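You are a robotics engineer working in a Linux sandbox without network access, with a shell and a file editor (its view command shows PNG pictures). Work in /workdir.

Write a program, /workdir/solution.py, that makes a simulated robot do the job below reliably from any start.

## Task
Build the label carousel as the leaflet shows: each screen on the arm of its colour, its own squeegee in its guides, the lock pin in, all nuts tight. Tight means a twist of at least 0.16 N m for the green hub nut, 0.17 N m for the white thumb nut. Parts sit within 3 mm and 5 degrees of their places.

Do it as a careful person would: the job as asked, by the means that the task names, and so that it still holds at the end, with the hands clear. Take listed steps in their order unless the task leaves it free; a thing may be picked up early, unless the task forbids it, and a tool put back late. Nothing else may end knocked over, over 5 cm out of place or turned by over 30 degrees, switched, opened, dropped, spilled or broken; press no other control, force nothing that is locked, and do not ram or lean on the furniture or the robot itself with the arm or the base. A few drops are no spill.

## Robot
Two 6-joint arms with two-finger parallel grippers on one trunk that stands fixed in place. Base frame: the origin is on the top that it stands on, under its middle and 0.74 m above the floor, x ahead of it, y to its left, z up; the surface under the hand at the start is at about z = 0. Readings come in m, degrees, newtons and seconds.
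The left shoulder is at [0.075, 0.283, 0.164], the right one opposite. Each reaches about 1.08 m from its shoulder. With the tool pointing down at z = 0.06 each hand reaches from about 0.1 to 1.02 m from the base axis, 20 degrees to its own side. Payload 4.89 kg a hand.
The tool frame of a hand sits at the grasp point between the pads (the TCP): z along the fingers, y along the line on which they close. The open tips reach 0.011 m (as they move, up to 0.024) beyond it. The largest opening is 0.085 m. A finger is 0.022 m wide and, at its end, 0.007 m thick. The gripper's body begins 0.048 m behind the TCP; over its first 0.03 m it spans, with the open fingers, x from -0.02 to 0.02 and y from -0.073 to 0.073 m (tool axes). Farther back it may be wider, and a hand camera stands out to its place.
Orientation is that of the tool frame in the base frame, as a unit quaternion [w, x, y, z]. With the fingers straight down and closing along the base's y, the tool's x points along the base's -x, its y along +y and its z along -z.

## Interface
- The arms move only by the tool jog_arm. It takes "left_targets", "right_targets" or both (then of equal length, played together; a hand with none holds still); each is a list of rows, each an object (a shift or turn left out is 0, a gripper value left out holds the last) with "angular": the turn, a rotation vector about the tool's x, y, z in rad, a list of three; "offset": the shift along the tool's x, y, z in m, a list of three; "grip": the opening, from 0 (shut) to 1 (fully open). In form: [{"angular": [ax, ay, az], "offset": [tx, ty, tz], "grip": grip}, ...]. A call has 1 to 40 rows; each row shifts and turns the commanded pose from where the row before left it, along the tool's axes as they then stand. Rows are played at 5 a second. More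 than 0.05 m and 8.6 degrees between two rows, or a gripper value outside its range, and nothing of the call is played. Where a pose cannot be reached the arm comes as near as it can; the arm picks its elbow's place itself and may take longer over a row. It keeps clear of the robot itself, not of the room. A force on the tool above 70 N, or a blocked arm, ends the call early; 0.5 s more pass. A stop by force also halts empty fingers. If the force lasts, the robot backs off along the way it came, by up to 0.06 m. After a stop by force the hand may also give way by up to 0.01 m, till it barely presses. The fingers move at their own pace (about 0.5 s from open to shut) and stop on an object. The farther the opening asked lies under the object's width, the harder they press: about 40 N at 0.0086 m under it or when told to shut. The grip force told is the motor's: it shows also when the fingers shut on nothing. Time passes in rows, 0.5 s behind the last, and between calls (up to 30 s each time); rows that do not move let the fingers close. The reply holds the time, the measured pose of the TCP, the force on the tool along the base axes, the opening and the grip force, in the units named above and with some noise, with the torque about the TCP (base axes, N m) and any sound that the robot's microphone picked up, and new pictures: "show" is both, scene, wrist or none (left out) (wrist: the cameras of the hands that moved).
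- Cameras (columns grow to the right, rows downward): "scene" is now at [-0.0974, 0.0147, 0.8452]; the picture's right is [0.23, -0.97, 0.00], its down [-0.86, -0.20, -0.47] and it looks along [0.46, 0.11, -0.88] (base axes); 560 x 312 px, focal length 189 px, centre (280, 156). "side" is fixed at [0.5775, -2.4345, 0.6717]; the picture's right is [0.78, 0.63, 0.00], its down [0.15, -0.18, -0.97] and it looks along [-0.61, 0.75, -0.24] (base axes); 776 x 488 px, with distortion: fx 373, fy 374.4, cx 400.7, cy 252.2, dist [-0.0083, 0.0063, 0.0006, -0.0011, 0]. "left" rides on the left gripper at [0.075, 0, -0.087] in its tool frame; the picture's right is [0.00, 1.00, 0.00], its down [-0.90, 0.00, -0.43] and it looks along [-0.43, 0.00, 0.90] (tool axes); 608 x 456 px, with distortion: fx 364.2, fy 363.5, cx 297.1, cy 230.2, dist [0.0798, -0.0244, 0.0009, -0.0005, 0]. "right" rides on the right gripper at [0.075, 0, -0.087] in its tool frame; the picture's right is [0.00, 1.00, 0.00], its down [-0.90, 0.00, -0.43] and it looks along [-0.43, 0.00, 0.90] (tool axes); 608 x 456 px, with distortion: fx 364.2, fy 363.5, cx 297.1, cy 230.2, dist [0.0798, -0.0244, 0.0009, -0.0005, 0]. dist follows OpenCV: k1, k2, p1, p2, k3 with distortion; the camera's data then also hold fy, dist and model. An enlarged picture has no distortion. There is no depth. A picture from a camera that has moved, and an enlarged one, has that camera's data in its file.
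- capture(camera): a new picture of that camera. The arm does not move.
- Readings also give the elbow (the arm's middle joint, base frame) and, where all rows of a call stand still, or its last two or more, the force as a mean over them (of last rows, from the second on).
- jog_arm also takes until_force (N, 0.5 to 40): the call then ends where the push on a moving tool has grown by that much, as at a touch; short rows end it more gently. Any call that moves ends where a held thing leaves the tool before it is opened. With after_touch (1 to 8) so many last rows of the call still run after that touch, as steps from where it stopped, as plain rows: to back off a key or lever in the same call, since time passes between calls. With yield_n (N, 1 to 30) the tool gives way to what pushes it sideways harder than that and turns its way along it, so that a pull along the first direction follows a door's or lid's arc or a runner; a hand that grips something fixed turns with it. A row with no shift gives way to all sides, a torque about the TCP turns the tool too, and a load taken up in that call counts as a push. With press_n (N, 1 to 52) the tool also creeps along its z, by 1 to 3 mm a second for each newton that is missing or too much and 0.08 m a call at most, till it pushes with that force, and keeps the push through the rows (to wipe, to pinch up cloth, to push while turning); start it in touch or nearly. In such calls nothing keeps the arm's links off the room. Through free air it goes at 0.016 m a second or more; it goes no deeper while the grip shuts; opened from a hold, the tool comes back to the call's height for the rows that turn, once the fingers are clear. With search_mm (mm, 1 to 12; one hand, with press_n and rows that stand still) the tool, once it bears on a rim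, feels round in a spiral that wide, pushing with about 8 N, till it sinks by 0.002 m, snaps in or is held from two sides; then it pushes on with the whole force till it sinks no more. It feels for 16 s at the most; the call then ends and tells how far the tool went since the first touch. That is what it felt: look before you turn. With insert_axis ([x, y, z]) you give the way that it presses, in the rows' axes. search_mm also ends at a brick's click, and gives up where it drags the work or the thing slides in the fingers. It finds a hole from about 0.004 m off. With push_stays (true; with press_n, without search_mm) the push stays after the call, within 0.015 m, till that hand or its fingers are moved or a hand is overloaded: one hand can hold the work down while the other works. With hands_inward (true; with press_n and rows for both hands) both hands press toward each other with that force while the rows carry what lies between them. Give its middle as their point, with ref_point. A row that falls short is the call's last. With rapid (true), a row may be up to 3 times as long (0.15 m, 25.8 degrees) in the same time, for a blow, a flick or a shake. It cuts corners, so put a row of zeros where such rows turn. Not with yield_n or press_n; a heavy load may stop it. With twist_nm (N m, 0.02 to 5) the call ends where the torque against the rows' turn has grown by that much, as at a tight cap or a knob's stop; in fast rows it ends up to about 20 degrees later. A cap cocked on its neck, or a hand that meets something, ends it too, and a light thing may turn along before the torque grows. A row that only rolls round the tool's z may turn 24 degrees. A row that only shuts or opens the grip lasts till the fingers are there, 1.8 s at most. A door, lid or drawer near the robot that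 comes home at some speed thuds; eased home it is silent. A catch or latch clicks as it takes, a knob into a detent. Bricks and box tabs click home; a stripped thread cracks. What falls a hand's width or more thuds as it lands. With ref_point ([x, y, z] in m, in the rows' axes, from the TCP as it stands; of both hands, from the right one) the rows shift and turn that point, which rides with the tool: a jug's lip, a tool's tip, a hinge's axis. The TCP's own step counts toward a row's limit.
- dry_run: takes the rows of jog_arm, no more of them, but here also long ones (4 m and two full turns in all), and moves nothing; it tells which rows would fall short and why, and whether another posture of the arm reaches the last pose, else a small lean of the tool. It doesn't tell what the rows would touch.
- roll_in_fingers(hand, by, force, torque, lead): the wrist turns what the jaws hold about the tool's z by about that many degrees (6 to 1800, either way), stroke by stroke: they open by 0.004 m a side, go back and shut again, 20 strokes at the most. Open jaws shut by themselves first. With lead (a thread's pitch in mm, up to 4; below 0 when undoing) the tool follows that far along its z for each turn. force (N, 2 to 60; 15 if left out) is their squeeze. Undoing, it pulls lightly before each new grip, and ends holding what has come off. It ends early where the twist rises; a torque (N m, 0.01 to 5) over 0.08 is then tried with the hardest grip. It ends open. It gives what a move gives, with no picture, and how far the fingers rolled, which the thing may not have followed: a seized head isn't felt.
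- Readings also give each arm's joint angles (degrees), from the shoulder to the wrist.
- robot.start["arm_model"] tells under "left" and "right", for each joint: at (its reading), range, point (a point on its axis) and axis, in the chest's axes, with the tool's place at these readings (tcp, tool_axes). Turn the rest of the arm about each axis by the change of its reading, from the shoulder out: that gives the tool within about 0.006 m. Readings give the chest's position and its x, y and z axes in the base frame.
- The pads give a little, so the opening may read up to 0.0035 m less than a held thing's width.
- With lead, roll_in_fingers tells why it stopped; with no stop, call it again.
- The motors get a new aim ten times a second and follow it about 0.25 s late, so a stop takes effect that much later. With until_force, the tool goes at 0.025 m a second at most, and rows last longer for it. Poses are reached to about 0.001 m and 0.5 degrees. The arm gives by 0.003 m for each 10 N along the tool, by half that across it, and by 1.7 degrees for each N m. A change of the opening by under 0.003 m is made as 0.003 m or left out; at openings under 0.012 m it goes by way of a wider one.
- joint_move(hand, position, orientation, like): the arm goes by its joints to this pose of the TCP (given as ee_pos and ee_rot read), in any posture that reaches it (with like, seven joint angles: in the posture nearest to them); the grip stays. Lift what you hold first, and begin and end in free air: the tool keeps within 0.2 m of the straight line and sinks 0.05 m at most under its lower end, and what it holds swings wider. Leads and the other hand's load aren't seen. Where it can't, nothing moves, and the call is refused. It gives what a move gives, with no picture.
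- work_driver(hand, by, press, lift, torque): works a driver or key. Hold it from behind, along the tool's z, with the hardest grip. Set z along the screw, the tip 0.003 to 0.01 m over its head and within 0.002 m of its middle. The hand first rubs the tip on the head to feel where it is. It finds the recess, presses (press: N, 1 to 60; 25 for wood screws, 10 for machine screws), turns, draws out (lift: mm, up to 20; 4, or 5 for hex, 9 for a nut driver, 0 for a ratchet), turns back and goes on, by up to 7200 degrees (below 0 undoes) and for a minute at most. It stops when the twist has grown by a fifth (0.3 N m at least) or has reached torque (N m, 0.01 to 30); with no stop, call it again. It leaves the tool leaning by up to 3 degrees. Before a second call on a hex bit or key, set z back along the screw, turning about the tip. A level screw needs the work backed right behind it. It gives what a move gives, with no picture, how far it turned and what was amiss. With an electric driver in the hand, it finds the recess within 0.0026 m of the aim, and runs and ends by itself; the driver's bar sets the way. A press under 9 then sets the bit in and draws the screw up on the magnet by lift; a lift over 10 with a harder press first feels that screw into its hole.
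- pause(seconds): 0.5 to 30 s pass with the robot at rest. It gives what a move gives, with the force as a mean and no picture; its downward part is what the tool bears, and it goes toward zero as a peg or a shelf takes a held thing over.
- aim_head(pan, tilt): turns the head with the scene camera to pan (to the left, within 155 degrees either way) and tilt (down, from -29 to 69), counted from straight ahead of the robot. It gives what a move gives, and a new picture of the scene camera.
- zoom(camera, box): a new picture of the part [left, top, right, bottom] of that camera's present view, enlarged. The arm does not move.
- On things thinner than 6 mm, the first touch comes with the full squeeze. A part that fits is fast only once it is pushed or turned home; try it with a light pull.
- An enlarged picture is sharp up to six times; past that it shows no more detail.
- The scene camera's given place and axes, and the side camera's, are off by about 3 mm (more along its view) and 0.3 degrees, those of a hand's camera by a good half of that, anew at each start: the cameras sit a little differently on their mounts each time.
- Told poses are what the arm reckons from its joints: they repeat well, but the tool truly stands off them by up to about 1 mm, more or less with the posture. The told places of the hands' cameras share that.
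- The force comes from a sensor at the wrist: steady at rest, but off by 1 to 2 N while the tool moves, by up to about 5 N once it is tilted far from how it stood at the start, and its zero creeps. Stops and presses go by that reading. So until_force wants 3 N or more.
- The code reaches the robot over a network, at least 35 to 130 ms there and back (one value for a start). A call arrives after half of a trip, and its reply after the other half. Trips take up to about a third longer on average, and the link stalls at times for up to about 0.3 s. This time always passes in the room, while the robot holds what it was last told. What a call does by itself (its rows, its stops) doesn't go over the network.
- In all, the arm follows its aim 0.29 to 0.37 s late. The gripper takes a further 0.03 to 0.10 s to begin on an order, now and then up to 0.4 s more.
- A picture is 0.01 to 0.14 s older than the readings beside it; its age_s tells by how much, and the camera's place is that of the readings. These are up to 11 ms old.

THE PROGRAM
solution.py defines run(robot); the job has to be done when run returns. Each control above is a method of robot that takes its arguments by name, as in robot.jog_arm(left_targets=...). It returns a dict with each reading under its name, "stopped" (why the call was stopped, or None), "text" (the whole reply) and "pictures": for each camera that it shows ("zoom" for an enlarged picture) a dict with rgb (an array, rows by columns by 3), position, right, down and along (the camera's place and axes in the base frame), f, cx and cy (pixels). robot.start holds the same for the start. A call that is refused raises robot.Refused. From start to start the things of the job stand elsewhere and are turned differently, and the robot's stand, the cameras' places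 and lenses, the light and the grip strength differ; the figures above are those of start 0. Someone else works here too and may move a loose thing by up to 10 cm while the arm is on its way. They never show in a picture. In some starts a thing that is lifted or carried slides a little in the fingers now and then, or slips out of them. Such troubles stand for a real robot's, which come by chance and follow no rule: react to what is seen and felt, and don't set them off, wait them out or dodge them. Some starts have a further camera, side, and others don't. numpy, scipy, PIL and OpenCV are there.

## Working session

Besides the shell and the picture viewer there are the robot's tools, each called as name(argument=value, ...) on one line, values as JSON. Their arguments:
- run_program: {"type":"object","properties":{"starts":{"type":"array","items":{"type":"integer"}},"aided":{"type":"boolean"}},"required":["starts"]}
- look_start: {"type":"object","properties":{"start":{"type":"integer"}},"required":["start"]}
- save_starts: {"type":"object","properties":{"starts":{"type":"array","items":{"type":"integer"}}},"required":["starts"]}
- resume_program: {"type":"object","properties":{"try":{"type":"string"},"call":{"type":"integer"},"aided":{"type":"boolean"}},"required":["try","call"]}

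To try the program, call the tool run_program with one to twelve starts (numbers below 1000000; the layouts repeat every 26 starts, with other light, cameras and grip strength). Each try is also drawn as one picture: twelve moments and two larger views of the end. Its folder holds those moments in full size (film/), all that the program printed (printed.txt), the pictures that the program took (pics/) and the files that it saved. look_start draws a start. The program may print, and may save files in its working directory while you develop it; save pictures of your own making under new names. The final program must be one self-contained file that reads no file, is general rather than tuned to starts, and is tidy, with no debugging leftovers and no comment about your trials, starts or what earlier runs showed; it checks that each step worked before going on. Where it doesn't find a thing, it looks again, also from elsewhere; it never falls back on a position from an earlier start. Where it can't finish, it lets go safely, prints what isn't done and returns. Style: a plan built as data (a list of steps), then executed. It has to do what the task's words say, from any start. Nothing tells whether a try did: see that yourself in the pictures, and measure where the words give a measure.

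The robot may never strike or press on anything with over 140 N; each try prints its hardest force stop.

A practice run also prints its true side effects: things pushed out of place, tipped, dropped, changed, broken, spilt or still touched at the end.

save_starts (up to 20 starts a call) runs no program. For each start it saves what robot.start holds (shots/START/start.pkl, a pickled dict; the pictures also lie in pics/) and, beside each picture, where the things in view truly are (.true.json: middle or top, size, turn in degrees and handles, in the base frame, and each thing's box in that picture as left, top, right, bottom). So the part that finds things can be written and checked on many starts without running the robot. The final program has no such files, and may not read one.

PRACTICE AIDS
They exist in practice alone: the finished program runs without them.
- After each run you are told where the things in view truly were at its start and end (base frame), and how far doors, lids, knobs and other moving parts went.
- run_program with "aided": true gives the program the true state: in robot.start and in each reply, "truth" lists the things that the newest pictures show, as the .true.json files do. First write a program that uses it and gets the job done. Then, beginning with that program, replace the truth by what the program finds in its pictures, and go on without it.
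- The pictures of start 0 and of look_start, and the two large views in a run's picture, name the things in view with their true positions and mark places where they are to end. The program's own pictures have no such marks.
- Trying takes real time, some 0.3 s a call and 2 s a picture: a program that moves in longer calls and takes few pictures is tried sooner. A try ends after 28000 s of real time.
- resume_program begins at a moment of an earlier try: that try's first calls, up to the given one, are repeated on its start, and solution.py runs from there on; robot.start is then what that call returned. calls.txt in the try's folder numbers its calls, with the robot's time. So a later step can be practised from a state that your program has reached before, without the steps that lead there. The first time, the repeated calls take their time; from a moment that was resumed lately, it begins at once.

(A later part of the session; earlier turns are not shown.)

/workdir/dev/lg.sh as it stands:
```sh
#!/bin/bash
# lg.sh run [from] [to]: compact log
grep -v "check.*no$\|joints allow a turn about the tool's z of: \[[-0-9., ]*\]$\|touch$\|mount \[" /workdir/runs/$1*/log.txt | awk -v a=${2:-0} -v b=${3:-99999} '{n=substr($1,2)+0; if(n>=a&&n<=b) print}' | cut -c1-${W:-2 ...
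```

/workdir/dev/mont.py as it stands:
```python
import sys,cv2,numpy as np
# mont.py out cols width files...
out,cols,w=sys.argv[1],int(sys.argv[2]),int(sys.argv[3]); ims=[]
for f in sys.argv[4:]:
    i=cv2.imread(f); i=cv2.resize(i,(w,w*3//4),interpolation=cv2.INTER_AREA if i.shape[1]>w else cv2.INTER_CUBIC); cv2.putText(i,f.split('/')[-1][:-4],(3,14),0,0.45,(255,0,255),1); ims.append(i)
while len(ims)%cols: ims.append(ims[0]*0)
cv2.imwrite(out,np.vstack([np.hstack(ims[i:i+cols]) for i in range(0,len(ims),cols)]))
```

```bash
cd /workdir; sed -n 1,330p src/70_job*
```

```text
# ---------------------------------------------------------------- making way for the carousel

PLAY = 2 * DEG  # so far the locked rotor can turn either way


def level(pose):
    return flat(pose[0, 3], pose[1, 3], yaw_of(pose), pose[2, 3])


def slid(before, after):
    """The level motion from one pose to another."""
    return flat(*after[:2, 3], yaw_of(after)) @ inverse(flat(*before[:2, 3], yaw_of(before)))


def usual_grasp(grasp):
    return grasp.cost < SPARE


def upright_grasp(grasp):
    return usual_grasp(grasp) and grasp.tool[2, 2] < -0.999


def suiting(step):
    """The test for a grasp with which a step's part can be mounted."""
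    return upright_grasp if step.thread else usual_grasp


class Site(Carrier):
    """Knows where the parts belong, and keeps the way there free."""

    def __init__(self, robot, plan):
        super().__init__(robot, Counter(step.part for step in plan if step.part))
        self.plan = [step for step in plan if step.part and step.host]
        self.next_site = None  # where the base is about to go

    def part(self, name):
        return next(part for part in self.parts if part.name == name)

    def loose(self):
        return [part for part in self.parts if not part.step]

    def mounted(self):
        return [part for part in self.parts if part.step]

    def remaining(self):
        return [step for step in self.plan if not any(step is part.step for part in self.parts)]

    def target(self, step):
        """Where a step's part belongs, by what is known of the part that it goes on."""
        host = next((part for part in self.mounted() if part.name == step.host), self.part("base"))
        pose, seat = host.pose if self.next_site is None else self.next_site, inverse(host.step.seat) @ step.seat
        x, y, _ = apply(pose, seat[:3, 3] * [1, 1, 0.5])
        return flat(x, y, yaw_of(pose @ seat), step.seat[2, 3])

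    def goals(self, step):
        """The poses in which a step's part may be let go."""
        return [raised(self.target(step), step.short) @ spin for spin in turns(KINDS[step.part].symmetry)]

    def ghosts(self):
        """The parts that are still to be mounted, where they will be."""
        if not self.mounted():
            return []
        base = [] if self.next_site is None else [(BASE.shape, self.next_site)]
        return base + [(KINDS[step.part].shape, self.target(step)) for step in self.remaining()]

    # ---- moving loose parts out of the way

    def move_away(self, part):
        """Lay a loose part down where it is in nobody's way and can be taken for its own step."""
        step = next(step for step in self.remaining() if step.part == part.name)
        self.set_aside(part, self.goals(step), suiting(step), self.ghosts())

    def uncover(self, part):
        """Where a loose part cannot be taken for its neighbours, move one of those away."""
        if self.takings(part, self.things(part)):
            return
        others = [other for other in self.loose() if other is not part and not other.racked]
        for other in sorted(others, key=lambda other: distances([(other.shape, other.pose)], part.middle))[:4]:
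            if self.takings(part, self.things(part, other)) and self.takings(other, self.things(other)):
                return self.move_away(other)

    def make_room(self, step):
        """Move away the loose parts that could no longer be taken after a step."""
        ghost = [(KINDS[step.part].shape, self.target(step))]
        for part in self.loose():
            if part.name != step.part and not part.racked and distances(ghost, part.middle) < 0.2:
                staying = self.things(*self.loose())
                if not self.takings(part, staying + ghost) and self.takings(part, staying):
                    self.uncover(part)
                    self.move_away(part)

    # ---- where the base should stand

    def leeway(self, site):
        """How far the finished carousel keeps from what is fixed, with its base at a site."""
        parts = [(BASE.shape, site)] + [(KINDS[step.part].shape, site @ step.seat) for step in self.plan]
        points = np.vstack([apply(pose, shape.skin(16 * MM)) for shape, pose in parts if shape.radius > 0.035])
        return distances(self.surroundings() + self.fixtures(), points).min()

    def hardship(self, site):
        """How awkward the worst step is with the base at a site; infinite if the carousel cannot be built."""
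        built, worst = self.fixtures() + [(BASE.shape, site)], 0.0 if self.leeway(site) > 4 * MM else np.inf
        for step in itertools.takewhile(lambda _: worst < np.inf, self.plan):
            kind, seat = KINDS[step.part], site @ step.seat
            options = list(filter(suiting(step), grasps(kind.shape, kind.rests[0])))
            ways = self.usable(options, [raised(seat, step.short) @ spin for spin in turns(kind.symmetry)], built)
            worst = max(worst, min((way[0] for way in ways), default=np.inf))
            built.append((kind.shape, seat))
        return worst

    def better_site(self, base):
        """A near site with room to spare, of those to which the base trails when it is drawn by its block."""
        pivot, middle = shift(-0.15), shift(*BASE.shape.middle)
        sites = [level(base.pose) @ pivot @ turn("z", swing * DEG) @ shift(ahead) @ inverse(pivot)
                 for swing in range(-30, 31, 5) for ahead in np.arange(-0.12, 0.22, 0.03)]
        sites = sorted((site for site in sites if self.leeway(site) > 18 * MM),
                       key=lambda site: apart(site @ middle, base.pose @ middle))[:10]
        costs = [self.hardship(site) + 0.05 * rank for rank, site in enumerate(sites)]
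        if min(costs, default=np.inf) == np.inf:
            raise Trouble("there is no site with room for the carousel")
        return sites[int(np.argmin(costs))]

    def drag(self, base, site):
        """Slide the base over the bench by its block, after clearing its way."""
        self.next_site = site
        track = [(base.shape, pose) for pose in line(base.pose, site, 10 * MM)]
        for part in self.loose():
            if distances(track, part.skin).min() < 12 * MM:
                self.uncover(part)
                self.move_away(part)
        self.next_site = None
        way = self.direct(base, [site], usual_grasp)
        if way is None:
            raise Trouble("the base cannot be reached")
        self.seize(way)
        way.arm.feel(site @ inverse(way.arm.load_pose), 4 * MM, 40)
        self.let_go(way.arm)
        self.remeasure(way.arm, base)

    # ---- keeping track of the carousel

    def follow(self, part, pose):
        """Take the carousel along with the base or the rotor, which has been seen at a pose."""
        motion, locked = slid(part.pose, pose), any(other.name == "lock pin" for other in self.mounted())
        together = part.name == "base" or (locked and abs(yaw_of(motion)) > 2 * PLAY)
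        under = motion if together else shift(*(pose - part.pose)[:2, 3])
        for other in self.mounted():
            other.pose = (under if other.name in ("base", "platen", "lock pin") else motion) @ other.pose

    def find_carousel(self):
        """Look from high above for the carousel, by its large parts."""
        base, keys = self.part("base"), [part for part in self.mounted() if part.shape.radius > 0.07]
        above = (aimed(base.pose[:3, 3], 0.5, heading * DEG, 20 * DEG) for heading in range(-135, 181, 45))
        self.clutter = CLUTTER, shift(z=0.085)
        try:
            for view in self.overlook(above):
                for key in sorted(keys, key=lambda part: -part.step.seat[2, 3]):
                    rest, middle = on_ledge(key.rest, key.step.seat[2, 3]), key.middle[:2]
                    for pose in candidates(view, key.shape, rest, middle - 0.15, middle + 0.15, 4):
                        found = fit([view], key.shape, slid(key.pose, pose) @ key.pose, spread=TUMBLED)
                        if convincing(view, key.shape, found):
                            return self.follow(key, found.pose)
        finally:
            self.clutter = CLUTTER, np.eye(4)


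# ---------------------------------------------------------------- putting parts on the carousel

HOVER = 12 * MM  # a part waits this far above the first thing that it can touch
STROKES, LOOSE = 10, 0.9 * MM  # so many strokes at most run a nut down to this far above its seat
EASING = 100 * DEG  # a nut that is turned back this far no longer clamps
SEATED = np.array([3 * MM, 3 * MM, 0.5 * MM, 0.8 * DEG, 0.8 * DEG, 4 * DEG])
PLACED = np.array([3 * MM, 3 * MM, 4 * MM, 2 * DEG, 2 * DEG, 5 * DEG])


def wall_grasps(screen):
    return [grasp for grasp in grasps(screen.shape, screen.rest) if abs(grasp.tool[1, 3] * grasp.tool[1, 1]) > 0.035]


def round_about(part, heading):
    """Poses of the tool from which its camera looks at a part, beginning at a heading."""
    return (aimed(part.middle, 0.25, heading + k * 70 * DEG, 12 * DEG) for k in range(5))


class Job(Site):
    """The skills that the plan's steps name."""

    def __init__(self, robot, plan):
        super().__init__(robot, plan)
        self.eased = set()  # the nuts that have been loosened for a while

    # ---- what all mounting has in common

    def astray(self, step):
        """The parts that an earlier try has left on a step's seat."""
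        middle = apply(self.target(step), KINDS[step.part].shape.middle)
        return [part for part in self.at_hand(step) if norm(part.middle - middle) < 0.03]

    def check_seat(self, step):
        """A part that went missing over its seat may have fallen into place."""
        part = Part(step.part, raised(self.target(step), step.entry / 2 if step.thread else step.short))
        lost = step.part in self.missing() and self.last_seen is not None
        if lost and norm((part.middle - self.last_seen)[:2]) < 0.06:
            for view in itertools.islice(self.overlook(round_about(part, 0), part.outline), 2):
                found = best_fit([view], part.shape, part.pose, PLACED, others=self.things())
                if convincing(view, part.shape, found, self.things()):
                    return self.parts.append(Part(step.part, found.pose))

    def fetch(self, step):
        """Get a step's part into a hand, with a grasp that will also do for mounting it; tell which arm."""
        for arm in self.arms:
            if arm.load and arm.offers > 0:
                self.check_hold(arm)
                return arm
        self.empty_hands(self.ghosts())
        self.check_seat(step)
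        self.search(step)
        self.make_room(step)
        for _ in range(6):
            parts = self.astray(step) or self.at_hand(step)
            way = cheapest(filter(None, (self.direct(part, self.goals(step), suiting(step)) for part in parts)))
            if way:
                self.note("way", way)
                if step.thread and self.astray(step):
                    self.unscrew(way, step.thread[0])
                else:
                    self.take(way)
                way.arm.offers = 2
                return way.arm
            part = max(parts, key=lambda part: bool(self.takings(part, self.things(part))))
            if part.racked:
                break
            self.uncover(part)
            self.move_away(part)
        raise Trouble(f"the {step.part} cannot be brought to its place")

    def measure_host(self, host, views, seat):
        found = best_fit(views, host.shape, host.pose, SEATED, shift(*seat), self.things(host))
        self.note("host", found, host, views)
        if found.score < (0.45 if host.name == "base" else 0.6):  # the base's grey edges are faint
            self.find_carousel()
            raise Trouble(f"the {host.name} is not where it was")
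        if host.shape not in SCREENS:  # these have play of their own
            self.follow(host, found.pose)
        host.pose = found.pose

    def line_up(self, arm, step):
        """Hover over the seat, measure the host and the load, and tell the tool's pose when the part is home."""
        part, host, goal = arm.load, self.part(step.host), self.place_for(arm, self.goals(step), self.things())
        arm.offers = 0 if goal is None else arm.offers - 1
        if goal is None:
            raise Trouble(f"the {part.name} cannot be mounted as it is held")
        spin = inverse(raised(self.target(step), step.short)) @ goal
        hover = raised(self.target(step) @ spin @ inverse(arm.load_pose), step.entry + HOVER)
        seat = apply(goal, part.shape.middle * [0.4, 1, 0])
        outlook, views = self.outlook(arm, hover, host, seat), []
        self.travel(arm, outlook)
        self.check_hold(arm)
        if apart(outlook, hover) > MM:
            views.append(arm.look(around(seat, 0.06)))
            views[0].blockers.append((part.shape, arm.pose @ arm.load_pose))
            arm.glide(hover)
            self.check_hold(arm)
        views.append(arm.look(np.vstack([around(seat, 0.03), apply(arm.pose @ arm.load_pose, part.shape.surround)])))
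        if not self.measure_load(arm, views[-1]):
            arm.offers = 0
            raise Trouble(f"the {part.name} has slid too far in the fingers")
        self.measure_host(host, views, seat)
        home = self.target(step) @ spin @ inverse(arm.load_pose)
        arm.settle(raised(home, step.entry + 3 * MM))
        return home

    def lower(self, arm, home, aim, enough):
        """Lower the load toward a height over home; where it catches higher than enough, let it find its way."""
        for coaxing in ({"yield_n": 2}, {"search_mm": 3}, {"yield_n": 2}, None):
            arm.feel(raised(arm.pose, home[2, 3] + aim - arm.pose[2, 3]), 3 * MM, 5)
            self.note("lower", arm, home)
            self.check_hold(arm)
            if arm.pose[2, 3] - home[2, 3] < enough:
                return
            if coaxing:
                arm.press(8, 3, **coaxing)
        arm.glide(raised(arm.pose, ABOVE), 10 * MM)
        raise Trouble(f"the {arm.load.name} does not go down")

    def choose(self, part, options, poses):
        """The best arm and grasp for a part on the carousel at one of some poses, and the tool's pose for that."""
        choices = self.usable(options, poses, self.things(part))
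        if not choices:
            raise Trouble(f"the {part.name} cannot be reached")
        _, arm, grasp, pose = min(choices, key=lambda choice: choice[0] + 0.5 * self.parked(choice[1]))
        return arm, grasp, pose @ grasp.tool

    def push_home(self, part, step):
        """Press a part into its seat with the tips of the shut fingers; tell which arm did it."""
        tips = Grasp(shift(z=part.shape.high[2] + tip_reach(0)) @ POINTING_DOWN, 0)
        seated = raised(level(part.pose), step.seat[2, 3] - part.pose[2, 3])
        arm, _, tool = self.choose(part, [tips], [seated @ spin for spin in turns(0)])
        self.spread(arm, 0)
        self.travel(arm, raised(tool, 18 * MM))
        arm.feel(tool, 3 * MM, 5)
        for force in (15, 30, 40, 50):
            arm.press(force, 6)
            self.note("lower", arm, tool)
            if arm.pose[2, 3] - tool[2, 3] < 0.6 * MM and force > 15:
                break
        arm.glide(raised(tool, ABOVE))
        arm.grip(40 * MM)
        return arm

    def free_turn(self, arm, opening):
        """By what angles the empty hand can turn about its axis from where it stands, back and on."""
        angles = np.arange(-35, 36) * 10 * DEG
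        postures = arm.joints - np.outer(angles, np.eye(6)[5]) * arm.chain.mirror[1]
        room = self.space(arm, [], opening).clearance(postures)
        blocked = (room < min(0.0, room[35]) - MM) | (np.abs(postures[:, 5]) > 168 * DEG)
        return angles[blocked & (angles < 0)].max() + 10 * DEG, angles[blocked & (angles > 0)].min() - 10 * DEG

    def run_down(self, arm, seat, pitch):
        """Turn the held nut nearly down its stud, in long strokes of the wrist; the fingers end open round it."""
        opening, askew = arm.grasp.width + 2 * GAP, untwist(arm.load_pose @ arm.grasp.tool)
        height = (arm.pose @ arm.load_pose - seat)[2, 3]
        arm.load, askew = None, norm(askew[:2]) > 1.5 * MM or norm(askew[3:5]) > 2.5 * DEG
        for stroke in range(STROKES):
            wanted = 0.0 if askew and stroke == 0 else (height - LOOSE) / pitch * 2 * np.pi
            angle = np.clip(wanted, 0, self.free_turn(arm, opening)[1])
            stopped = arm.spin(angle, pitch, twist_nm=0.12)
            self.note("spin", angle / DEG, stopped, arm.moment, arm.force)
```

```bash
cd /workdir; sed -n 331,600p src/70_job*; cat src/90_plan*
```

```text
            height -= pitch * angle / (2 * np.pi)
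            arm.grip(opening)
            over = shift(*seat[:3, 3] + (height + arm.grasp.tool[2, 3]) * UP)
            if lean_of(arm.pose @ POINTING_DOWN) > DEG:
                arm.glide(over @ turn("z", yaw_of(arm.pose) + np.pi) @ POINTING_DOWN, 5 * MM)
            back, on = self.free_turn(arm, opening)
            done = stopped or height < LOOSE + 0.1 * pitch or stroke == STROKES - 1
            arm.spin((back + on) / 2 if done else back)
            arm.glide(over @ turn("z", yaw_of(arm.pose) + np.pi) @ POINTING_DOWN)
            if done:
                return
            arm.grip(arm.grasp.width - 6 * MM)

    def tighten(self, arm, pitch, torque):
        """Roll the nut between the open fingers until it resists with the torque, and rise; tell whether it did."""
        stops = (arm.roll(720, lead=pitch / MM, torque=torque)["stopped"] or "" for _ in range(4))
        tight = any("torque asked" in stop for stop in stops)
        arm.glide(raised(arm.pose, ABOVE), 20 * MM)
        return tight

    def unscrew(self, way, pitch):
        """Take a nut off its stud again."""
        self.seize(way)
        arm, width = way.arm, way.grasp.width
        for _ in range(3):
            arm.roll(-1800, lead=-pitch / MM, torque=0.5)
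            if arm.opening < width + 2 * MM:  # the fingers stay shut on what has come off
                arm.grip(width - 10 * MM)
                arm.glide(raised(arm.pose, ABOVE), 15 * MM)
                return self.check_hold(arm)
        self.let_go(arm)
        raise Trouble(f"the {way.part.name} does not come off its stud")

    def confirm(self, arm, part, step):
        """Look at a part that has been let go, and count it as mounted if it is in its place."""
        target, others, body, seen = self.target(step), self.things(part), part.shape.solids[0].centre, False
        part.pose = supposed = raised(part.pose, target[2, 3] - part.pose[2, 3])
        elsewhere = self.overlook(round_about(part, yaw_of(arm.pose)), part.outline)
        for view in itertools.chain([arm.look(part.outline)], itertools.islice(elsewhere, 2)):
            found = best_fit([view], part.shape, supposed, PLACED, others=others)
            self.note("placed", found, part, view, target)
            if found.score > 0.6 and found.count > 20:
                seen, part.pose, off = True, found.pose, apply(found.pose, body) - apply(target, body)
                if norm(off[:2]) < 4.5 * MM and abs(off[2]) < 3 * MM and lean_of(found.pose) < 6.5 * DEG:
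                    part.pose, part.step = raised(found.pose, -off[2]), step
                    return
        if not seen:
            self.forget(part, "is not on the carousel")
        raise Trouble(f"the {part.name} does not sit in its place")

    # ---- taking the play out of the carousel

    def bearing(self, *parts):
        """Look from above how some parts lie, and tell how the rotor is turned, which the thumb nuts show."""
        nuts, base = [part for part in self.parts if part.name == "thumb nut"], self.part("base").pose
        above = [level(base) @ turn("z", heading * DEG) @ aimed([0.23 * distance, 0, 0.08], distance, 0, 20 * DEG)
                 for distance in (0.45, 0.35) for heading in (45, -45, 135, -135, 0, 90, -90, 180)]
        for view in self.overlook(above, np.vstack([part.outline for part in (*parts, *nuts)])):
            seen = []
            for part in (*parts, *nuts):
                found = best_fit([view], part.shape, part.pose, others=self.things(part))
                if convincing(view, part.shape, found, self.things(part), expected=part.name == "base"):
                    part.pose = found.pose
                    seen.append(part)
            if set(parts) <= set(seen) and len(seen) >= len(parts) + 3:
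                seats, places = np.transpose([(complex(*nut.step.seat[:2, 3]), complex(*nut.pose[:2, 3]))
                                              for nut in seen[len(parts):]])
                return np.angle(np.vdot(seats - seats.mean(), places))
        raise Trouble(f"the {parts[0].name} is not to be seen")

    def skew(self, screen):
        """By what angle a screen is off its arm."""
        rotor = self.bearing(screen)
        return wrap(yaw_of(screen.pose) - yaw_of(screen.step.seat) - rotor)

    def straddle(self, part, options, poses):
        """Bring open fingers round a part on the carousel; tell the arm and its grasp."""
        arm, grasp, tool = self.choose(part, options, poses)
        self.spread(arm, grasp.width + 2 * GAP)
        self.travel(arm, raised(tool, 45 * MM))
        found = best_fit([arm.look(part.outline)], part.shape, part.pose, others=self.things(part))
        if found.score > 0.6:
            tool, part.pose = slid(part.pose, found.pose) @ tool, found.pose
        arm.glide(raised(tool, 25 * MM))
        if arm.feel(tool, 5 * MM, 5):
            arm.glide(raised(tool, ABOVE), 20 * MM)
            raise Trouble(f"the fingers do not get round the {part.name}")
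        return arm, grasp

    def straddle_nut(self, nut):
        options = list(filter(upright_grasp, grasps(nut.shape, nut.rest)))
        return self.straddle(nut, options, alike(level(nut.pose), nut.rest))

    def ease(self, nut):
        arm, grasp = self.straddle_nut(nut)
        self.eased.add(nut)
        back, on = self.free_turn(arm, arm.opening)
        ahead = np.clip(back + EASING, 0, on)
        arm.spin(ahead)
        arm.grip(grasp.width - 10 * MM)
        arm.spin(max(back - ahead, -EASING), nut.step.thread[0])
        arm.grip(grasp.width + 2 * GAP)
        arm.glide(raised(arm.pose, ABOVE), 20 * MM)

    def swing(self, screen, angle, pivot):
        """Take a screen by a side wall, and turn it about the point of its arm that lies so far out."""
        poses = [raised(screen.pose, 2 * MM) @ shift(x) for x in (-0.01, 0, 0.012)]
        arm, grasp = self.straddle(screen, wall_grasps(screen), poses)
        arm.grip(grasp.width - 6 * MM)
        motion = screen.pose @ shift(pivot) @ turn("z", angle) @ shift(-pivot) @ inverse(screen.pose)
        arm.feel(motion @ arm.pose, MM, 12)
        screen.pose = motion @ screen.pose
        arm.grip(grasp.width + 2 * GAP)
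        arm.glide(raised(arm.pose, ABOVE), 20 * MM)

    # ---- the skills

    def get_ready(self, step):
        """Find the way about the room, check both cameras and look for the base."""
        left = self.arms[1]
        left.chain.low[0] = min(left.joints[0], 0) - 3 * DEG  # further out, its shoulder might meet the base's spindle
        if self.room is None:
            self.find_room()
        for arm in self.arms:
            if arm.mount is None:
                self.calibrate(arm)
        self.find_leaflet()
        self.survey(0.44, ["base"])
        left.chain.low[0] = -left.chain.high[0]

    def set_up(self, step):
        """Leave the base where it stands or, if the carousel cannot be built there, slide it a little."""
        self.next_site = None
        self.empty_hands(self.ghosts())
        self.search(step)
        base = self.part("base")
        base.step = step
        if self.hardship(level(base.pose)) == np.inf:
            self.drag(base, self.better_site(base))
            if self.hardship(level(base.pose)) == np.inf:
                raise Trouble("there is not yet room round the base")

    def slide_on(self, step):
        arm = self.fetch(step)
        part, home = arm.load, self.line_up(arm, step)
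        self.lower(arm, home, step.short or -2 * MM, step.short + 1.8 * MM)
        self.let_go(arm)
        self.confirm(arm, part, step)

    def lock(self, step):
        """Put the pin through the rotor, draw the rotor round by it until it is over the tube, and press it in."""
        self.check_seat(step)
        started = any(lean_of(pin.pose) < 15 * DEG for pin in self.astray(step))
        if not started or self.failures % 3 == 0:
            arm, rotor, base = self.fetch(step), self.part("rotor"), self.part("base")
            pin, home = arm.load, self.line_up(arm, step)
            self.lower(arm, home, 12 * MM, 14 * MM)
            swing = level(rotor.pose) @ turn("z", yaw_of(base.pose) - yaw_of(rotor.pose)) @ inverse(level(rotor.pose))
            arm.glide(shift(*(swing @ home - home)[:3, 3]) @ arm.pose, MM)
            rotor.pose = swing @ rotor.pose
            self.lower(arm, home, step.short, 8.3 * MM)
            self.let_go(arm)
            pin.pose[:2, 3] = self.target(step)[:2, 3]
        pin = self.astray(step)[0]
        self.confirm(self.push_home(pin, step), pin, step)

    def screw_on(self, step):
        """Start a nut on its stud, run it down and tighten it."""
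        arm, (pitch, torque) = self.fetch(step), step.thread
        nut, home = arm.load, self.line_up(arm, step)
        self.lower(arm, home, step.entry - 7 * MM, step.entry - 2 * MM)
        nut.pose = seat = self.target(step)
        self.run_down(arm, seat, pitch)
        tight = self.tighten(arm, pitch, torque)
        self.confirm(arm, nut, step)
        if not tight:
            nut.step = None
            raise Trouble(f"the {nut.name} does not become tight")
        host = self.part(step.host)
        host.pose = seat @ inverse(step.seat) @ host.step.seat  # the nut has drawn it level

    def straighten(self, step):
        """A screen has play on its dowels: if its nut has dragged it round, ease that, swing it back and tighten."""
        screen = self.part(step.host)
        nut = next(part for part in self.mounted() if part.step.host == step.host)
        for _ in range(4 if self.failures < 3 else 0):
            skew = self.skew(screen)
            if abs(skew) < (0.6 if nut in self.eased else 1.1) * DEG:
                break
            if nut in self.eased:
                self.swing(screen, -1.2 * skew, 50 * MM)
            else:
                self.ease(nut)
        if nut in self.eased:
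            if not self.tighten(self.straddle_nut(nut)[0], *nut.step.thread):
                raise Trouble(f"the {nut.name} does not become tight")
            self.eased.remove(nut)

    def centre(self, step):
        """The rotor has play on the lock pin: swing it, by a screen, until it stands in line with the base."""
        screens = [self.part(f"{colour} screen") for colour in COLOURS]
        screen = min(screens, key=lambda screen: min(
            (way[0] for way in self.usable(wall_grasps(screen), [screen.pose], self.things(screen))), default=np.inf))
        for _ in range(3 if self.failures < 3 else 0):
            rotor = self.bearing(screen, self.part("base"))
            angle = wrap(yaw_of(self.part("base").pose) - rotor)
            self.note("centre", angle / DEG)
            if abs(angle) < 0.5 * DEG:
                break
            self.swing(screen, np.clip(angle, -PLAY, PLAY), 0.0)

    def withdraw(self, step):
        """Leave nothing in the hands, and take both arms away."""
        self.empty_hands([])
        for arm in sorted(self.arms, key=self.parked):
            self.park(arm)

    def attempt(self, step):
        """Carry out a step, and try it again where it goes wrong; tell whether it is done."""
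        for self.failures in range(TRIES):
            try:
                step.skill(self, step)
                return True
            except (Trouble, self.arms[0].robot.Refused) as trouble:
                print(f"{describe(step)}: {trouble}")
        return False

    def note(self, *a):
        pass
# ---------------------------------------------------------------- the plan

# The skill, the part, the part that it goes on, its seat in the base's frame, how far above the seat
# it first meets something, how far above the seat it is let go, and a nut's pitch and twist.
Step = namedtuple("Step", "skill part host seat entry short thread", defaults=(None, None, np.eye(4), 0.0, 0.0, None))


def on_arm(colour, x, z):
    return turn("z", COLOURS.index(colour) * np.pi / 2) @ shift(x * MM, 0, z * MM)


PLAN = [
    Step(Job.get_ready),
    Step(Job.set_up, "base"),
    Step(Job.slide_on, "bearing ring", "base", shift(z=46 * MM), 48.5 * MM),
    Step(Job.slide_on, "platen", "base", shift(128 * MM, 0, 46 * MM), 10 * MM),
    Step(Job.slide_on, "rotor", "base", shift(z=54 * MM), 40.5 * MM),
    Step(Job.slide_on, "collar", "rotor", shift(z=74 * MM), 20.5 * MM),
    Step(Job.lock, "lock pin", "rotor", shift(LOCK * MM, LOCK * MM, 62 * MM), 19 * MM, 6 * MM),
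    Step(Job.screw_on, "hub nut", "rotor", shift(z=82.5 * MM), 12 * MM, thread=(1.25 * MM, 0.24)),
    *(Step(Job.slide_on, f"{colour} screen", "rotor", on_arm(colour, 0, 62), 26 * MM) for colour in COLOURS),
    *(Step(Job.screw_on, "thumb nut", f"{colour} screen", on_arm(colour, 60, 78), 10 * MM, thread=(MM, 0.25))
      for colour in COLOURS),
    *(Step(Job.straighten, host=f"{colour} screen") for colour in COLOURS),
    *(Step(Job.slide_on, f"{colour} squeegee", f"{colour} screen", on_arm(colour, 160.5, 64), 26 * MM, MM)
      for colour in COLOURS),
    Step(Job.centre),
]
LAST = Step(Job.withdraw)
TRIES = 12


def describe(step):
    words = [step.skill.__name__.replace("_", " "), step.part, step.host and f"({step.host})"]
    return " ".join(filter(None, words))


def run(robot):
    job = Job(robot, PLAN)
    undone = list(itertools.dropwhile(job.attempt, PLAN))
    if not job.attempt(LAST):
        undone.append(LAST)
    print("Not done: " + "; ".join(map(describe, undone)) if undone else "The carousel is built.")
```

```bash
cd /workdir; W=260 bash dev/lg.sh 035_start131 0 25; head -12 runs/035_start131/calls.txt | cut -c1-400; cat dev/log.py | head -120
```

```text
[0 t0 c0] STATE 0
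[1 t0 c0]      > dry_run {} every row is in reach
[4 t3 c1]      > dry_run {} every row is in reach
[5 t8 c1]      > jog_arm {} stops so far: 1, the hardest at 107 N | stopped in row 18 (left hand): the force on the tool passed its limit at 107 N (the readings are from after the stop); the commanded pose is now the measured one
[5 t8 c1] PRINT get ready: the left arm did not get where it was sent (stopped in row 18 (left hand): the force on the tool passed its limit at 107 N (the readings are from after the stop); the commanded pose is now the measured one)
[6 t8 c1]      > dry_run {} every row is in reach
[7 t15 c1]      > jog_arm {} stops so far: 1, the hardest at 107 N
[8 t15 c1]      > dry_run {} every row is in reach
[9 t19 c1]      > jog_arm {} stops so far: 1, the hardest at 107 N
[11 t19 c1]      > dry_run {} every row is in reach
[12 t24 c1]      > jog_arm {} stops so far: 1, the hardest at 107 N
[14 t24 c1]      > dry_run {} every row is in reach
[15 t27 c1]      > jog_arm {} stops so far: 1, the hardest at 107 N
[17 t27 c1]      > dry_run {} every row is in reach
[18 t31 c1]      > jog_arm {} stops so far: 1, the hardest at 107 N
[20 t31 c1]      > dry_run {} every row is in reach
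[21 t36 c1]      > jog_arm {} stops so far: 1, the hardest at 107 N
[23 t36 c2]      > dry_run {} every row is in reach
[24 t44 c2]      > jog_arm {} stops so far: 1, the hardest at 107 N
[25 t44 c2]      > dry_run {} every row is in reach
1 0.1 s dry_run
2 3.0 s jog_arm
3 3.0 s zoom
4 3.5 s dry_run
5 7.7 s jog_arm
6 7.8 s dry_run
7 14.7 s jog_arm
8 14.8 s dry_run
9 19.3 s jog_arm
10 19.4 s zoom
11 19.4 s dry_run
12 23.9 s jog_arm
import pickle,time,traceback,builtins
np.set_printoptions(precision=2,suppress=True,linewidth=220)
def P(p): return '(%.1f %.1f %.1f yaw %.1f lean %.1f)'%(*(p[:3,3]*1000),yaw_of(p)/DEG,min(lean_of(p),np.pi-lean_of(p))/DEG)
def six(p): return untwist(p)*[1e3,1e3,1e3,57.3,57.3,57.3]
class Spy:
    """counts calls, keeps truth"""
    def __init__(s,robot): s._r=robot; s.start=robot.start; s.n=0; s.truth={}; s.Refused=robot.Refused; s.last=None; s.t=0
    def __getattr__(s,name):
        f=getattr(s._r,name)
        def g(**k):
            if s.n>1500 or s.t>3000: raise SystemExit('dev cap')
            r=f(**k); s.n+=1; s.last=r; s.t=r.get('t',s.t)
            for t in r.get('truth',[]) or []:
                if 'centre' in t: s.truth[t['name']]=t
            if name!='zoom':
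                x=' | '.join(l for l in r['text'].splitlines() if not l.startswith(('left_','right_','chest','t:','head','Played','played','left joints allow','right joints allow')))
                if r.get('stopped') and 'as much as was asked' in r['stopped']: x='touch'
                if x: log('     >',name,{a:b for a,b in k.items() if 'targets' not in a and 'axis' not in a},x[:400])
            return r
        return g
SPY=[None]; LOOKS=[0]
def log(*a):
    with open('log.txt','a') as f: builtins.print('[%d t%.0f c%.0f]'%(SPY[0].n,SPY[0].t,time.process_time()),*a,file=f)
def print(*a): builtins.print('[%d]'%SPY[0].n,*a); log('PRINT',*a)
_look=Arm.look
def look(self,points=None):
    v=_look(self,points); v.n=SPY[0].n
    p=dict(SPY[0].last['pictures']['zoom']); p['rgb']=cv2.imencode('.jpg',p['rgb'][...,::-1],[1,97,cv2.IMWRITE_JPEG_SAMPLING_FACTOR,cv2.IMWRITE_JPEG_SAMPLING_FACTOR_444])[1]
    pickle.dump(dict(p=p,mount=self.mount,tool=self.pose,opening=self.opening,side=self.side,truth=SPY[0].last.get('truth'),load=self.load and (self.load.name,self.load_pose)),open('v%03d.pkl'%v.n,'wb'))
    return v
Arm.look=look
def overlay(name,view,shape,pose,others=()):
    im=np.ascontiguousarray(view.rgb[...,::-1]); m=match_edges(view,shape,pose,MM,others)
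    if m:
        for Q,w in zip(view.project(m.points)[0],inliers(m,max(0.8*MM,2*m.pixel))):
            cv2.circle(im,tuple(int(round(c*16)) for c in Q),16,(0,255,0) if w>0.4 else (0,0,255),-1,cv2.LINE_AA,4)
    cv2.imwrite('o%03d_%s.jpg'%(view.n,name.replace(' ','_')),im)
def note(self,what,*a):
    if what=='way':
        w=a[0]; log('WAY',w.part.name,w.arm.side,'cost %.2f'%w.cost,'pick',P(w.start@w.grasp.tool),'place',P(w.goal@w.grasp.tool))
    elif what=='held':
        f,arm,v=a; c=arm.pose@shift(z=0.015); log('  held score %.2f n %.0f'%(f.score,f.count),'change in tool',six(inverse(c)@f.pose@inverse(arm.pose@arm.load_pose)@c),'opening %.1f'%(arm.opening*1e3)); overlay('held',v,arm.load.shape,f.pose)
    elif what=='host':
        f,host,vs=a; log('  host',host.name,'score %.2f n %.0f'%(f.score,f.count),P(f.pose),'change',six(inverse(host.pose)@f.pose),len(vs),'views')
        for v in vs: overlay('host',v,host.shape,f.pose,self.things(host))
    elif what=='lower':
        arm,home=a; log('  lower off',(arm.pose[:3,3]-home[:3,3])*1e3,'F',arm.force,'M',arm.moment,'open %.1f'%(arm.opening*1e3))
    elif what=='placed':
        f,part,v,tg=a; log('  placed',part.name,'score %.2f n %.0f'%(f.score,f.count),P(f.pose),'target',P(tg)); overlay('placed',v,part.shape,f.pose,self.things(part))
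    elif what=='home': pickle.dump((a[0],[(x.load and self.parts.index(x.load),x.load_pose,x.grasp) for x in self.arms]),open('home.pkl','wb')); save_state(self,'home')
    else: log(what,*a)
Job.note=note
_conv=convincing
def convincing(view,shape,found,others=(),expected=False):
    ok=_conv(view,shape,found,others,expected); name=[k for k in KINDS if KINDS[k].shape is shape][0]
    log('  check',name,P(found.pose),'score %.2f n %.0f col %.2f'%(found.score,found.count,colour_error(view,shape,found.pose,others)),'OK' if ok else 'no')
    overlay(name,view,shape,found.pose,others); return ok
_skew=Job.skew
def skew(self,s):
    a=_skew(self,s); log('SKEW',s.name,'%.2f'%(a/DEG)); return a
Job.skew=skew
_cal=calibrate
def calibrate(views,shape,pose):
    m,f=_cal(views,shape,pose); log('mount',six(m),'rack',P(f.pose),'score %.2f'%f.score,len(views)); return m,f
def save_state(job,tag):
    pickle.dump(dict(room=job.room,parts=[(p.name,p.pose,None,p.step and [s is p.step for s in PLAN].index(True)) for p in job.parts],mounts=[a.mount for a in job.arms],leaflets=job.leaflets),open('state_%s.pkl'%tag,'wb')); log('STATE',tag)
def load_state(job,f):
    s=pickle.load(open(f,'rb')); job.room=s['room']; job.leaflets=s.get('leaflets',[LEAFLET_STAND])
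    job.parts=[Part(n,p,None if k is None else next(s for s in PLAN[k:] if s.part==n)) for n,p,r,k in s['parts']]
    for a,m in zip(job.arms,s['mounts']): a.mount=m
def resumed(robot,start,state=None,call=0):
    """job from a resumed moment"""
    s0=pickle.load(open('/workdir/shots/%d/start.pkl'%(start%26),'rb')); s=dict(robot.start)
    s['arm_model']=s0['arm_model']; s['pictures']=s0['pictures']; s.setdefault('chest position',s0['chest position'])
    robot=SPY[0]=Spy(robot); robot.start=s; robot.n=call
    if 'left_ee_pos' not in s: s.update({k:v for k,v in robot.pause(seconds=0.5).items() if k!='pictures'})
    job=Job(robot,PLAN)
    if state: load_state(job,'/workdir/runs/'+state)
    return robot,job
def show(arm,what=''): log(what,P(arm.pose),'open %.1f'%(arm.opening*1e3),'F',arm.force,'M',np.round(arm.moment,3).tolist(),'q6 %.0f'%(arm.joints[5]/DEG))
def steps(job,first,last=99):
    try:
        for i,step in enumerate(PLAN):
            if first<=i<=last:
                save_state(job,i)
                if not job.attempt(step): print('FAILED',i,step.part); break
        save_state(job,'end')
    except Exception: print(traceback.format_exc())
def holding(job,run):
    home,loads=pickle.load(open('/workdir/runs/%s/home.pkl'%run,'rb'))
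    for a,(k,p,w) in zip(job.arms,loads):
        if k is not None: a.load,a.load_pose,a.grasp=job.parts[k],p,w; return a,home
```

```bash
cd /workdir; cat dev/o.py; ls runs/035_start131 | head -30; ls runs/035_start131/film; ls shots | tr '\n' ' '
```

```text
# offline helpers
exec(open('/workdir/dev/t6.py').read().rsplit("\nif __name__",1)[0])
def getjob(f):
    n=int(f.split('start')[1].split('/')[0]); job=Job(Fake(n%26),PLAN); load_state(job,'/workdir/runs/'+f); job.part('base').step=PLAN[1]; return job
calls.txt
film
film.png
log.txt
o047_bearing_ring.jpg
o048_collar.jpg
o048_thumb_nut.jpg
o049_blue_screen.jpg
o050_yellow_screen.jpg
o051_red_screen.jpg
o052_black_screen.jpg
o053_platen.jpg
o054_base.jpg
o055_lock_pin.jpg
o056_thumb_nut.jpg
o057_thumb_nut.jpg
o061_thumb_nut.jpg
o065_hub_nut.jpg
o066_thumb_nut.jpg
o067_hub_nut.jpg
o071_rotor.jpg
o075_thumb_nut.jpg
o076_thumb_nut.jpg
o080_hub_nut.jpg
o084_bearing_ring.jpg
o094_held.jpg
o094_host.jpg
o101_placed.jpg
o107_platen.jpg
o117_held.jpg
00_0s.png
01_44s.png
02_111s.png
03_166s.png
04_235s.png
05_330s.png
06_523s.png
07_733s.png
08_929s.png
09_1092s.png
10_1359s.png
11_1507s.png
0 1 10 11 12 13 14 15 16 17 18 19 2 20 21 22 23 24 25 3 4 5 6 7 8 9 # NOTES (dev only)
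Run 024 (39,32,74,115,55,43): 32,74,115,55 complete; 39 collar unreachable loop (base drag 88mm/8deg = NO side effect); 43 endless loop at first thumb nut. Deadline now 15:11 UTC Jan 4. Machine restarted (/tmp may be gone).
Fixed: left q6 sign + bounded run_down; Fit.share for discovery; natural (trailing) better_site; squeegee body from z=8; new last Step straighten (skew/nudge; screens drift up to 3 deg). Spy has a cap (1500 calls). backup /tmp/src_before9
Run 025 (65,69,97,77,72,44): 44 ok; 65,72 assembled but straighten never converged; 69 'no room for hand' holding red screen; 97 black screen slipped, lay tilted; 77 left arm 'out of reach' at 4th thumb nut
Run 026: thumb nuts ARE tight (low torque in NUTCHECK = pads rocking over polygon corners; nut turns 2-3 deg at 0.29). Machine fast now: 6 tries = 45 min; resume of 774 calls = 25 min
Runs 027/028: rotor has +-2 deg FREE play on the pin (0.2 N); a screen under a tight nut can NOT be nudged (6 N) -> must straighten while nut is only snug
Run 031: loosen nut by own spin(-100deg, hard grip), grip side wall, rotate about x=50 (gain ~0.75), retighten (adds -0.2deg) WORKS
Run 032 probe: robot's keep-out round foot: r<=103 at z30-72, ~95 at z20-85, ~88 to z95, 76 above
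```

look_start(start=131)

```text
t: 0.0
left_ee_pos: [0.5217, 0.2936, 0.2737]
left_ee_rot: [0.0, -0.001, 1.0, 0.001]
left_ft_force: [0.0, 0.0, 0.0]
left_moment: [0.0, 0.0, 0.0]
left_opening: 0.0853
left_finger_force: 0.0
left_joint angles: [-0.9, -3.5, 0.0, 104.1, 100.7, 90.1, -0.8]
left_elbow: [0.0341, 0.413, 0.588]
right_ee_pos: [0.5554, -0.0796, 0.2874]
right_ee_rot: [0.0, 0.0, 1.0, 0.0]
right_ft_force: [0.0, 0.0, 0.0]
right_moment: [0.0, 0.0, 0.0]
right_opening: 0.0853
right_finger_force: 0.2
right_joint angles: [21.6, 13.2, 0.0, 83.9, 97.1, 90.0, 21.6]
right_elbow: [0.1481, -0.3781, 0.5779]
chest position: [-0.0, -0.0, 0.1639]
chest axes: [[1.0, 0.0, 0.0], [0.0, 1.0, 0.0], [0.0, 0.0, 1.0]]
head pan, tilt: [38.9, 60.5]
pictures: runs/036_start131/pics/000_scene.png, runs/036_start131/pics/000_right.png, runs/036_start131/pics/000_left.png, runs/036_start131/pics/000_side.png
```

save_starts(starts=[131])

```text
shots/131: start.pkl, pics/000_scene.true.json, pics/000_right.true.json, pics/000_left.true.json, pics/000_side.true.json
```

```bash
cd /workdir; python dev/mont.py /tmp/m.png 2 780 runs/036_start131/pics/000_scene.png runs/036_start131/pics/000_side.png runs/036_start131/pics/000_left.png runs/036_start131/pics/000_right.png; cat dev/t6.py | head -80
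```

```text
# offline dry planning over saved survey states (layout numbers): simulates the whole plan without a robot
exec(open('/workdir/dev/map.py').read().split("if __name__=='__main__':\n    ims")[0])
def short(n): return ''.join(x[:3] for x in n.split()).replace('thunut','tn').replace('squ','Q').replace('scr','S')
def dry(job,first=2):
    out=[]
    def fake_aside(part,goals,suits,ghosts):
        w=next(filter(None,(job.detour(part,r,goals,suits,ghosts) for r in (part.rest.then,part.rest) if r)),None)
        if w is None: raise Trouble(part.name+' cannot be reached')
        out.append('<%s %s%.1f%s>'%(short(part.name),w.arm.side[0],w.cost,('/' if w.grasp.slant else '')+(' side%.0f'%(1e3*norm(sidestep(part)[:2,3])) if sidestep(part)[:2,3].any() else ''))); part.pose=w.goal
    job.set_aside=fake_aside; job.search=lambda s:None; job.check_seat=lambda s:None
    W=[]
    job.take=lambda w:W.append(w)
    def fake_seize(w): out.append('DRAG'+w.arm.side[0]+str(six(inverse(w.part.pose@shift(0.061))@w.goal@shift(0.061)).round()[[0,1,5]])); w.part.pose=w.goal; w.arm.load_pose=np.eye(4)
    job.seize=fake_seize; job.let_go=lambda a:None; job.remeasure=lambda a,p:0
    for a in job.arms: a.feel=lambda *a:None
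    try: job.set_up(PLAN[1]); out.append('h%.2f l%.0f'%(job.hardship(job.part('base').pose),job.leeway(job.part('base').pose)*1e3))
    except Trouble as t: out.append('FAIL site %s'%t); return out
    for step in PLAN[first:]:
        if step.skill is Job.straighten:
            s=job.part(step.host); nut=next(p for p in job.mounted() if p.step.host==step.host)
            try: a,g,t=job.choose(s,wall_grasps(s),[raised(s.pose,2*MM)@shift(x) for x in (-0.01,0,0.012)]); b=job.choose(nut,list(filter(upright_grasp,grasps(nut.shape,nut.rest))),alike(level(nut.pose),nut.rest))[0]; out.append('s'+a.side[0]+b.side[0])
            except Trouble as t: out.append('NOSTRAIGHT %s'%t)
        if not any(p.name==step.part for p in job.loose()): continue
        try: job.fetch(step); w=W[-1]
        except Trouble as t: out.append('FAIL %s: %s'%(step.part,t)); break
        if sidestep(w.part)[:2,3].any(): out.append('side%.0f'%(1e3*norm(sidestep(w.part)[:2,3])))
        if w.cost>1.2 or ('squee' in step.part and w.grasp.width<0.02): out.append('%s:%s%.1f'%(short(step.part),w.arm.side[0],w.cost))
        w.part.pose=job.target(step); w.part.step=step
        for a in job.arms: a.joints=PARKING[a.side]+(0.3 if a is w.arm else 0)
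    else:
        base=job.part('base').pose
        ab=[level(base)@turn("z",h*DEG)@aimed([0.23*d,0,0.08],d,0,20*DEG) for d in (0.45,0.35) for h in (45,-45,135,-135,0,90,-90,180)]
        out.append('v'+'/'.join(str(int((job.space(a,job.things()+[job.clutter],0.07).clearance(a.chain.solve(ab),BERTH)>0).sum())) for a in job.arms))
    return out
def culprit(job,arm,tool,opening,obst):
    q=arm.chain.solve(tool)
    if not np.isfinite(q).all(): return 'noIK'
    if arm.chain.margin(q)[0]<0: return 'range'
    out=[]
    for sh,po in job.surroundings()+obst+[(TABLE,np.eye(4))]:
        sp=job.space(arm,[],opening); sp.obstacles=Space(arm.chain,sp.hand,[(sh,po)],sp.other_arm).obstacles; sp.other_arm=(sp.other_arm[0]+5,sp.other_arm[1])
        c=sp._clearance(q,0)[0]; sp.obstacles=[]
        if c<=0 and c<sp._clearance(q,0)[0]: out.append('%s%.0f'%(([short(k) for k in KINDS if KINDS[k].shape is sh]+[k[:4] for k in ('WALLS','LEAFLET','TABLE') if globals()[k] is sh]+['ROBO']*(sh in ROBOT_FRAME)+['fix'])[0],c*1e3))
    sp=job.space(arm,[],opening); sp.obstacles=[]; c=sp._clearance(q,0)[0]
    if c<=0: out.append('arms%.0f'%(c*1e3))
    return '+'.join(out) or 'ok'
def why(job,part,poses=None):
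    for arm in job.arms:
        r=Counter(culprit(job,arm,p@g.tool,g.width+2*GAP,job.things(part))+'/'+culprit(job,arm,raised(p@g.tool,ABOVE),g.width+2*GAP,job.things(part)) for g in grasps(part.shape,part.rest) for p in (poses or alike(part.pose,part.rest))[::3 if not part.rest.symmetry else 1])
        print('  ',arm.side,dict(sorted(r.items(),key=lambda kv:len(kv[0]))[:24]))
if __name__=='__main__':
  for n in map(int,sys.argv[1:]):
    job=layout(n); t=time.time()
    print(n,' '.join(dry(job)),'%.0fs'%(time.time()-t),flush=True)
```

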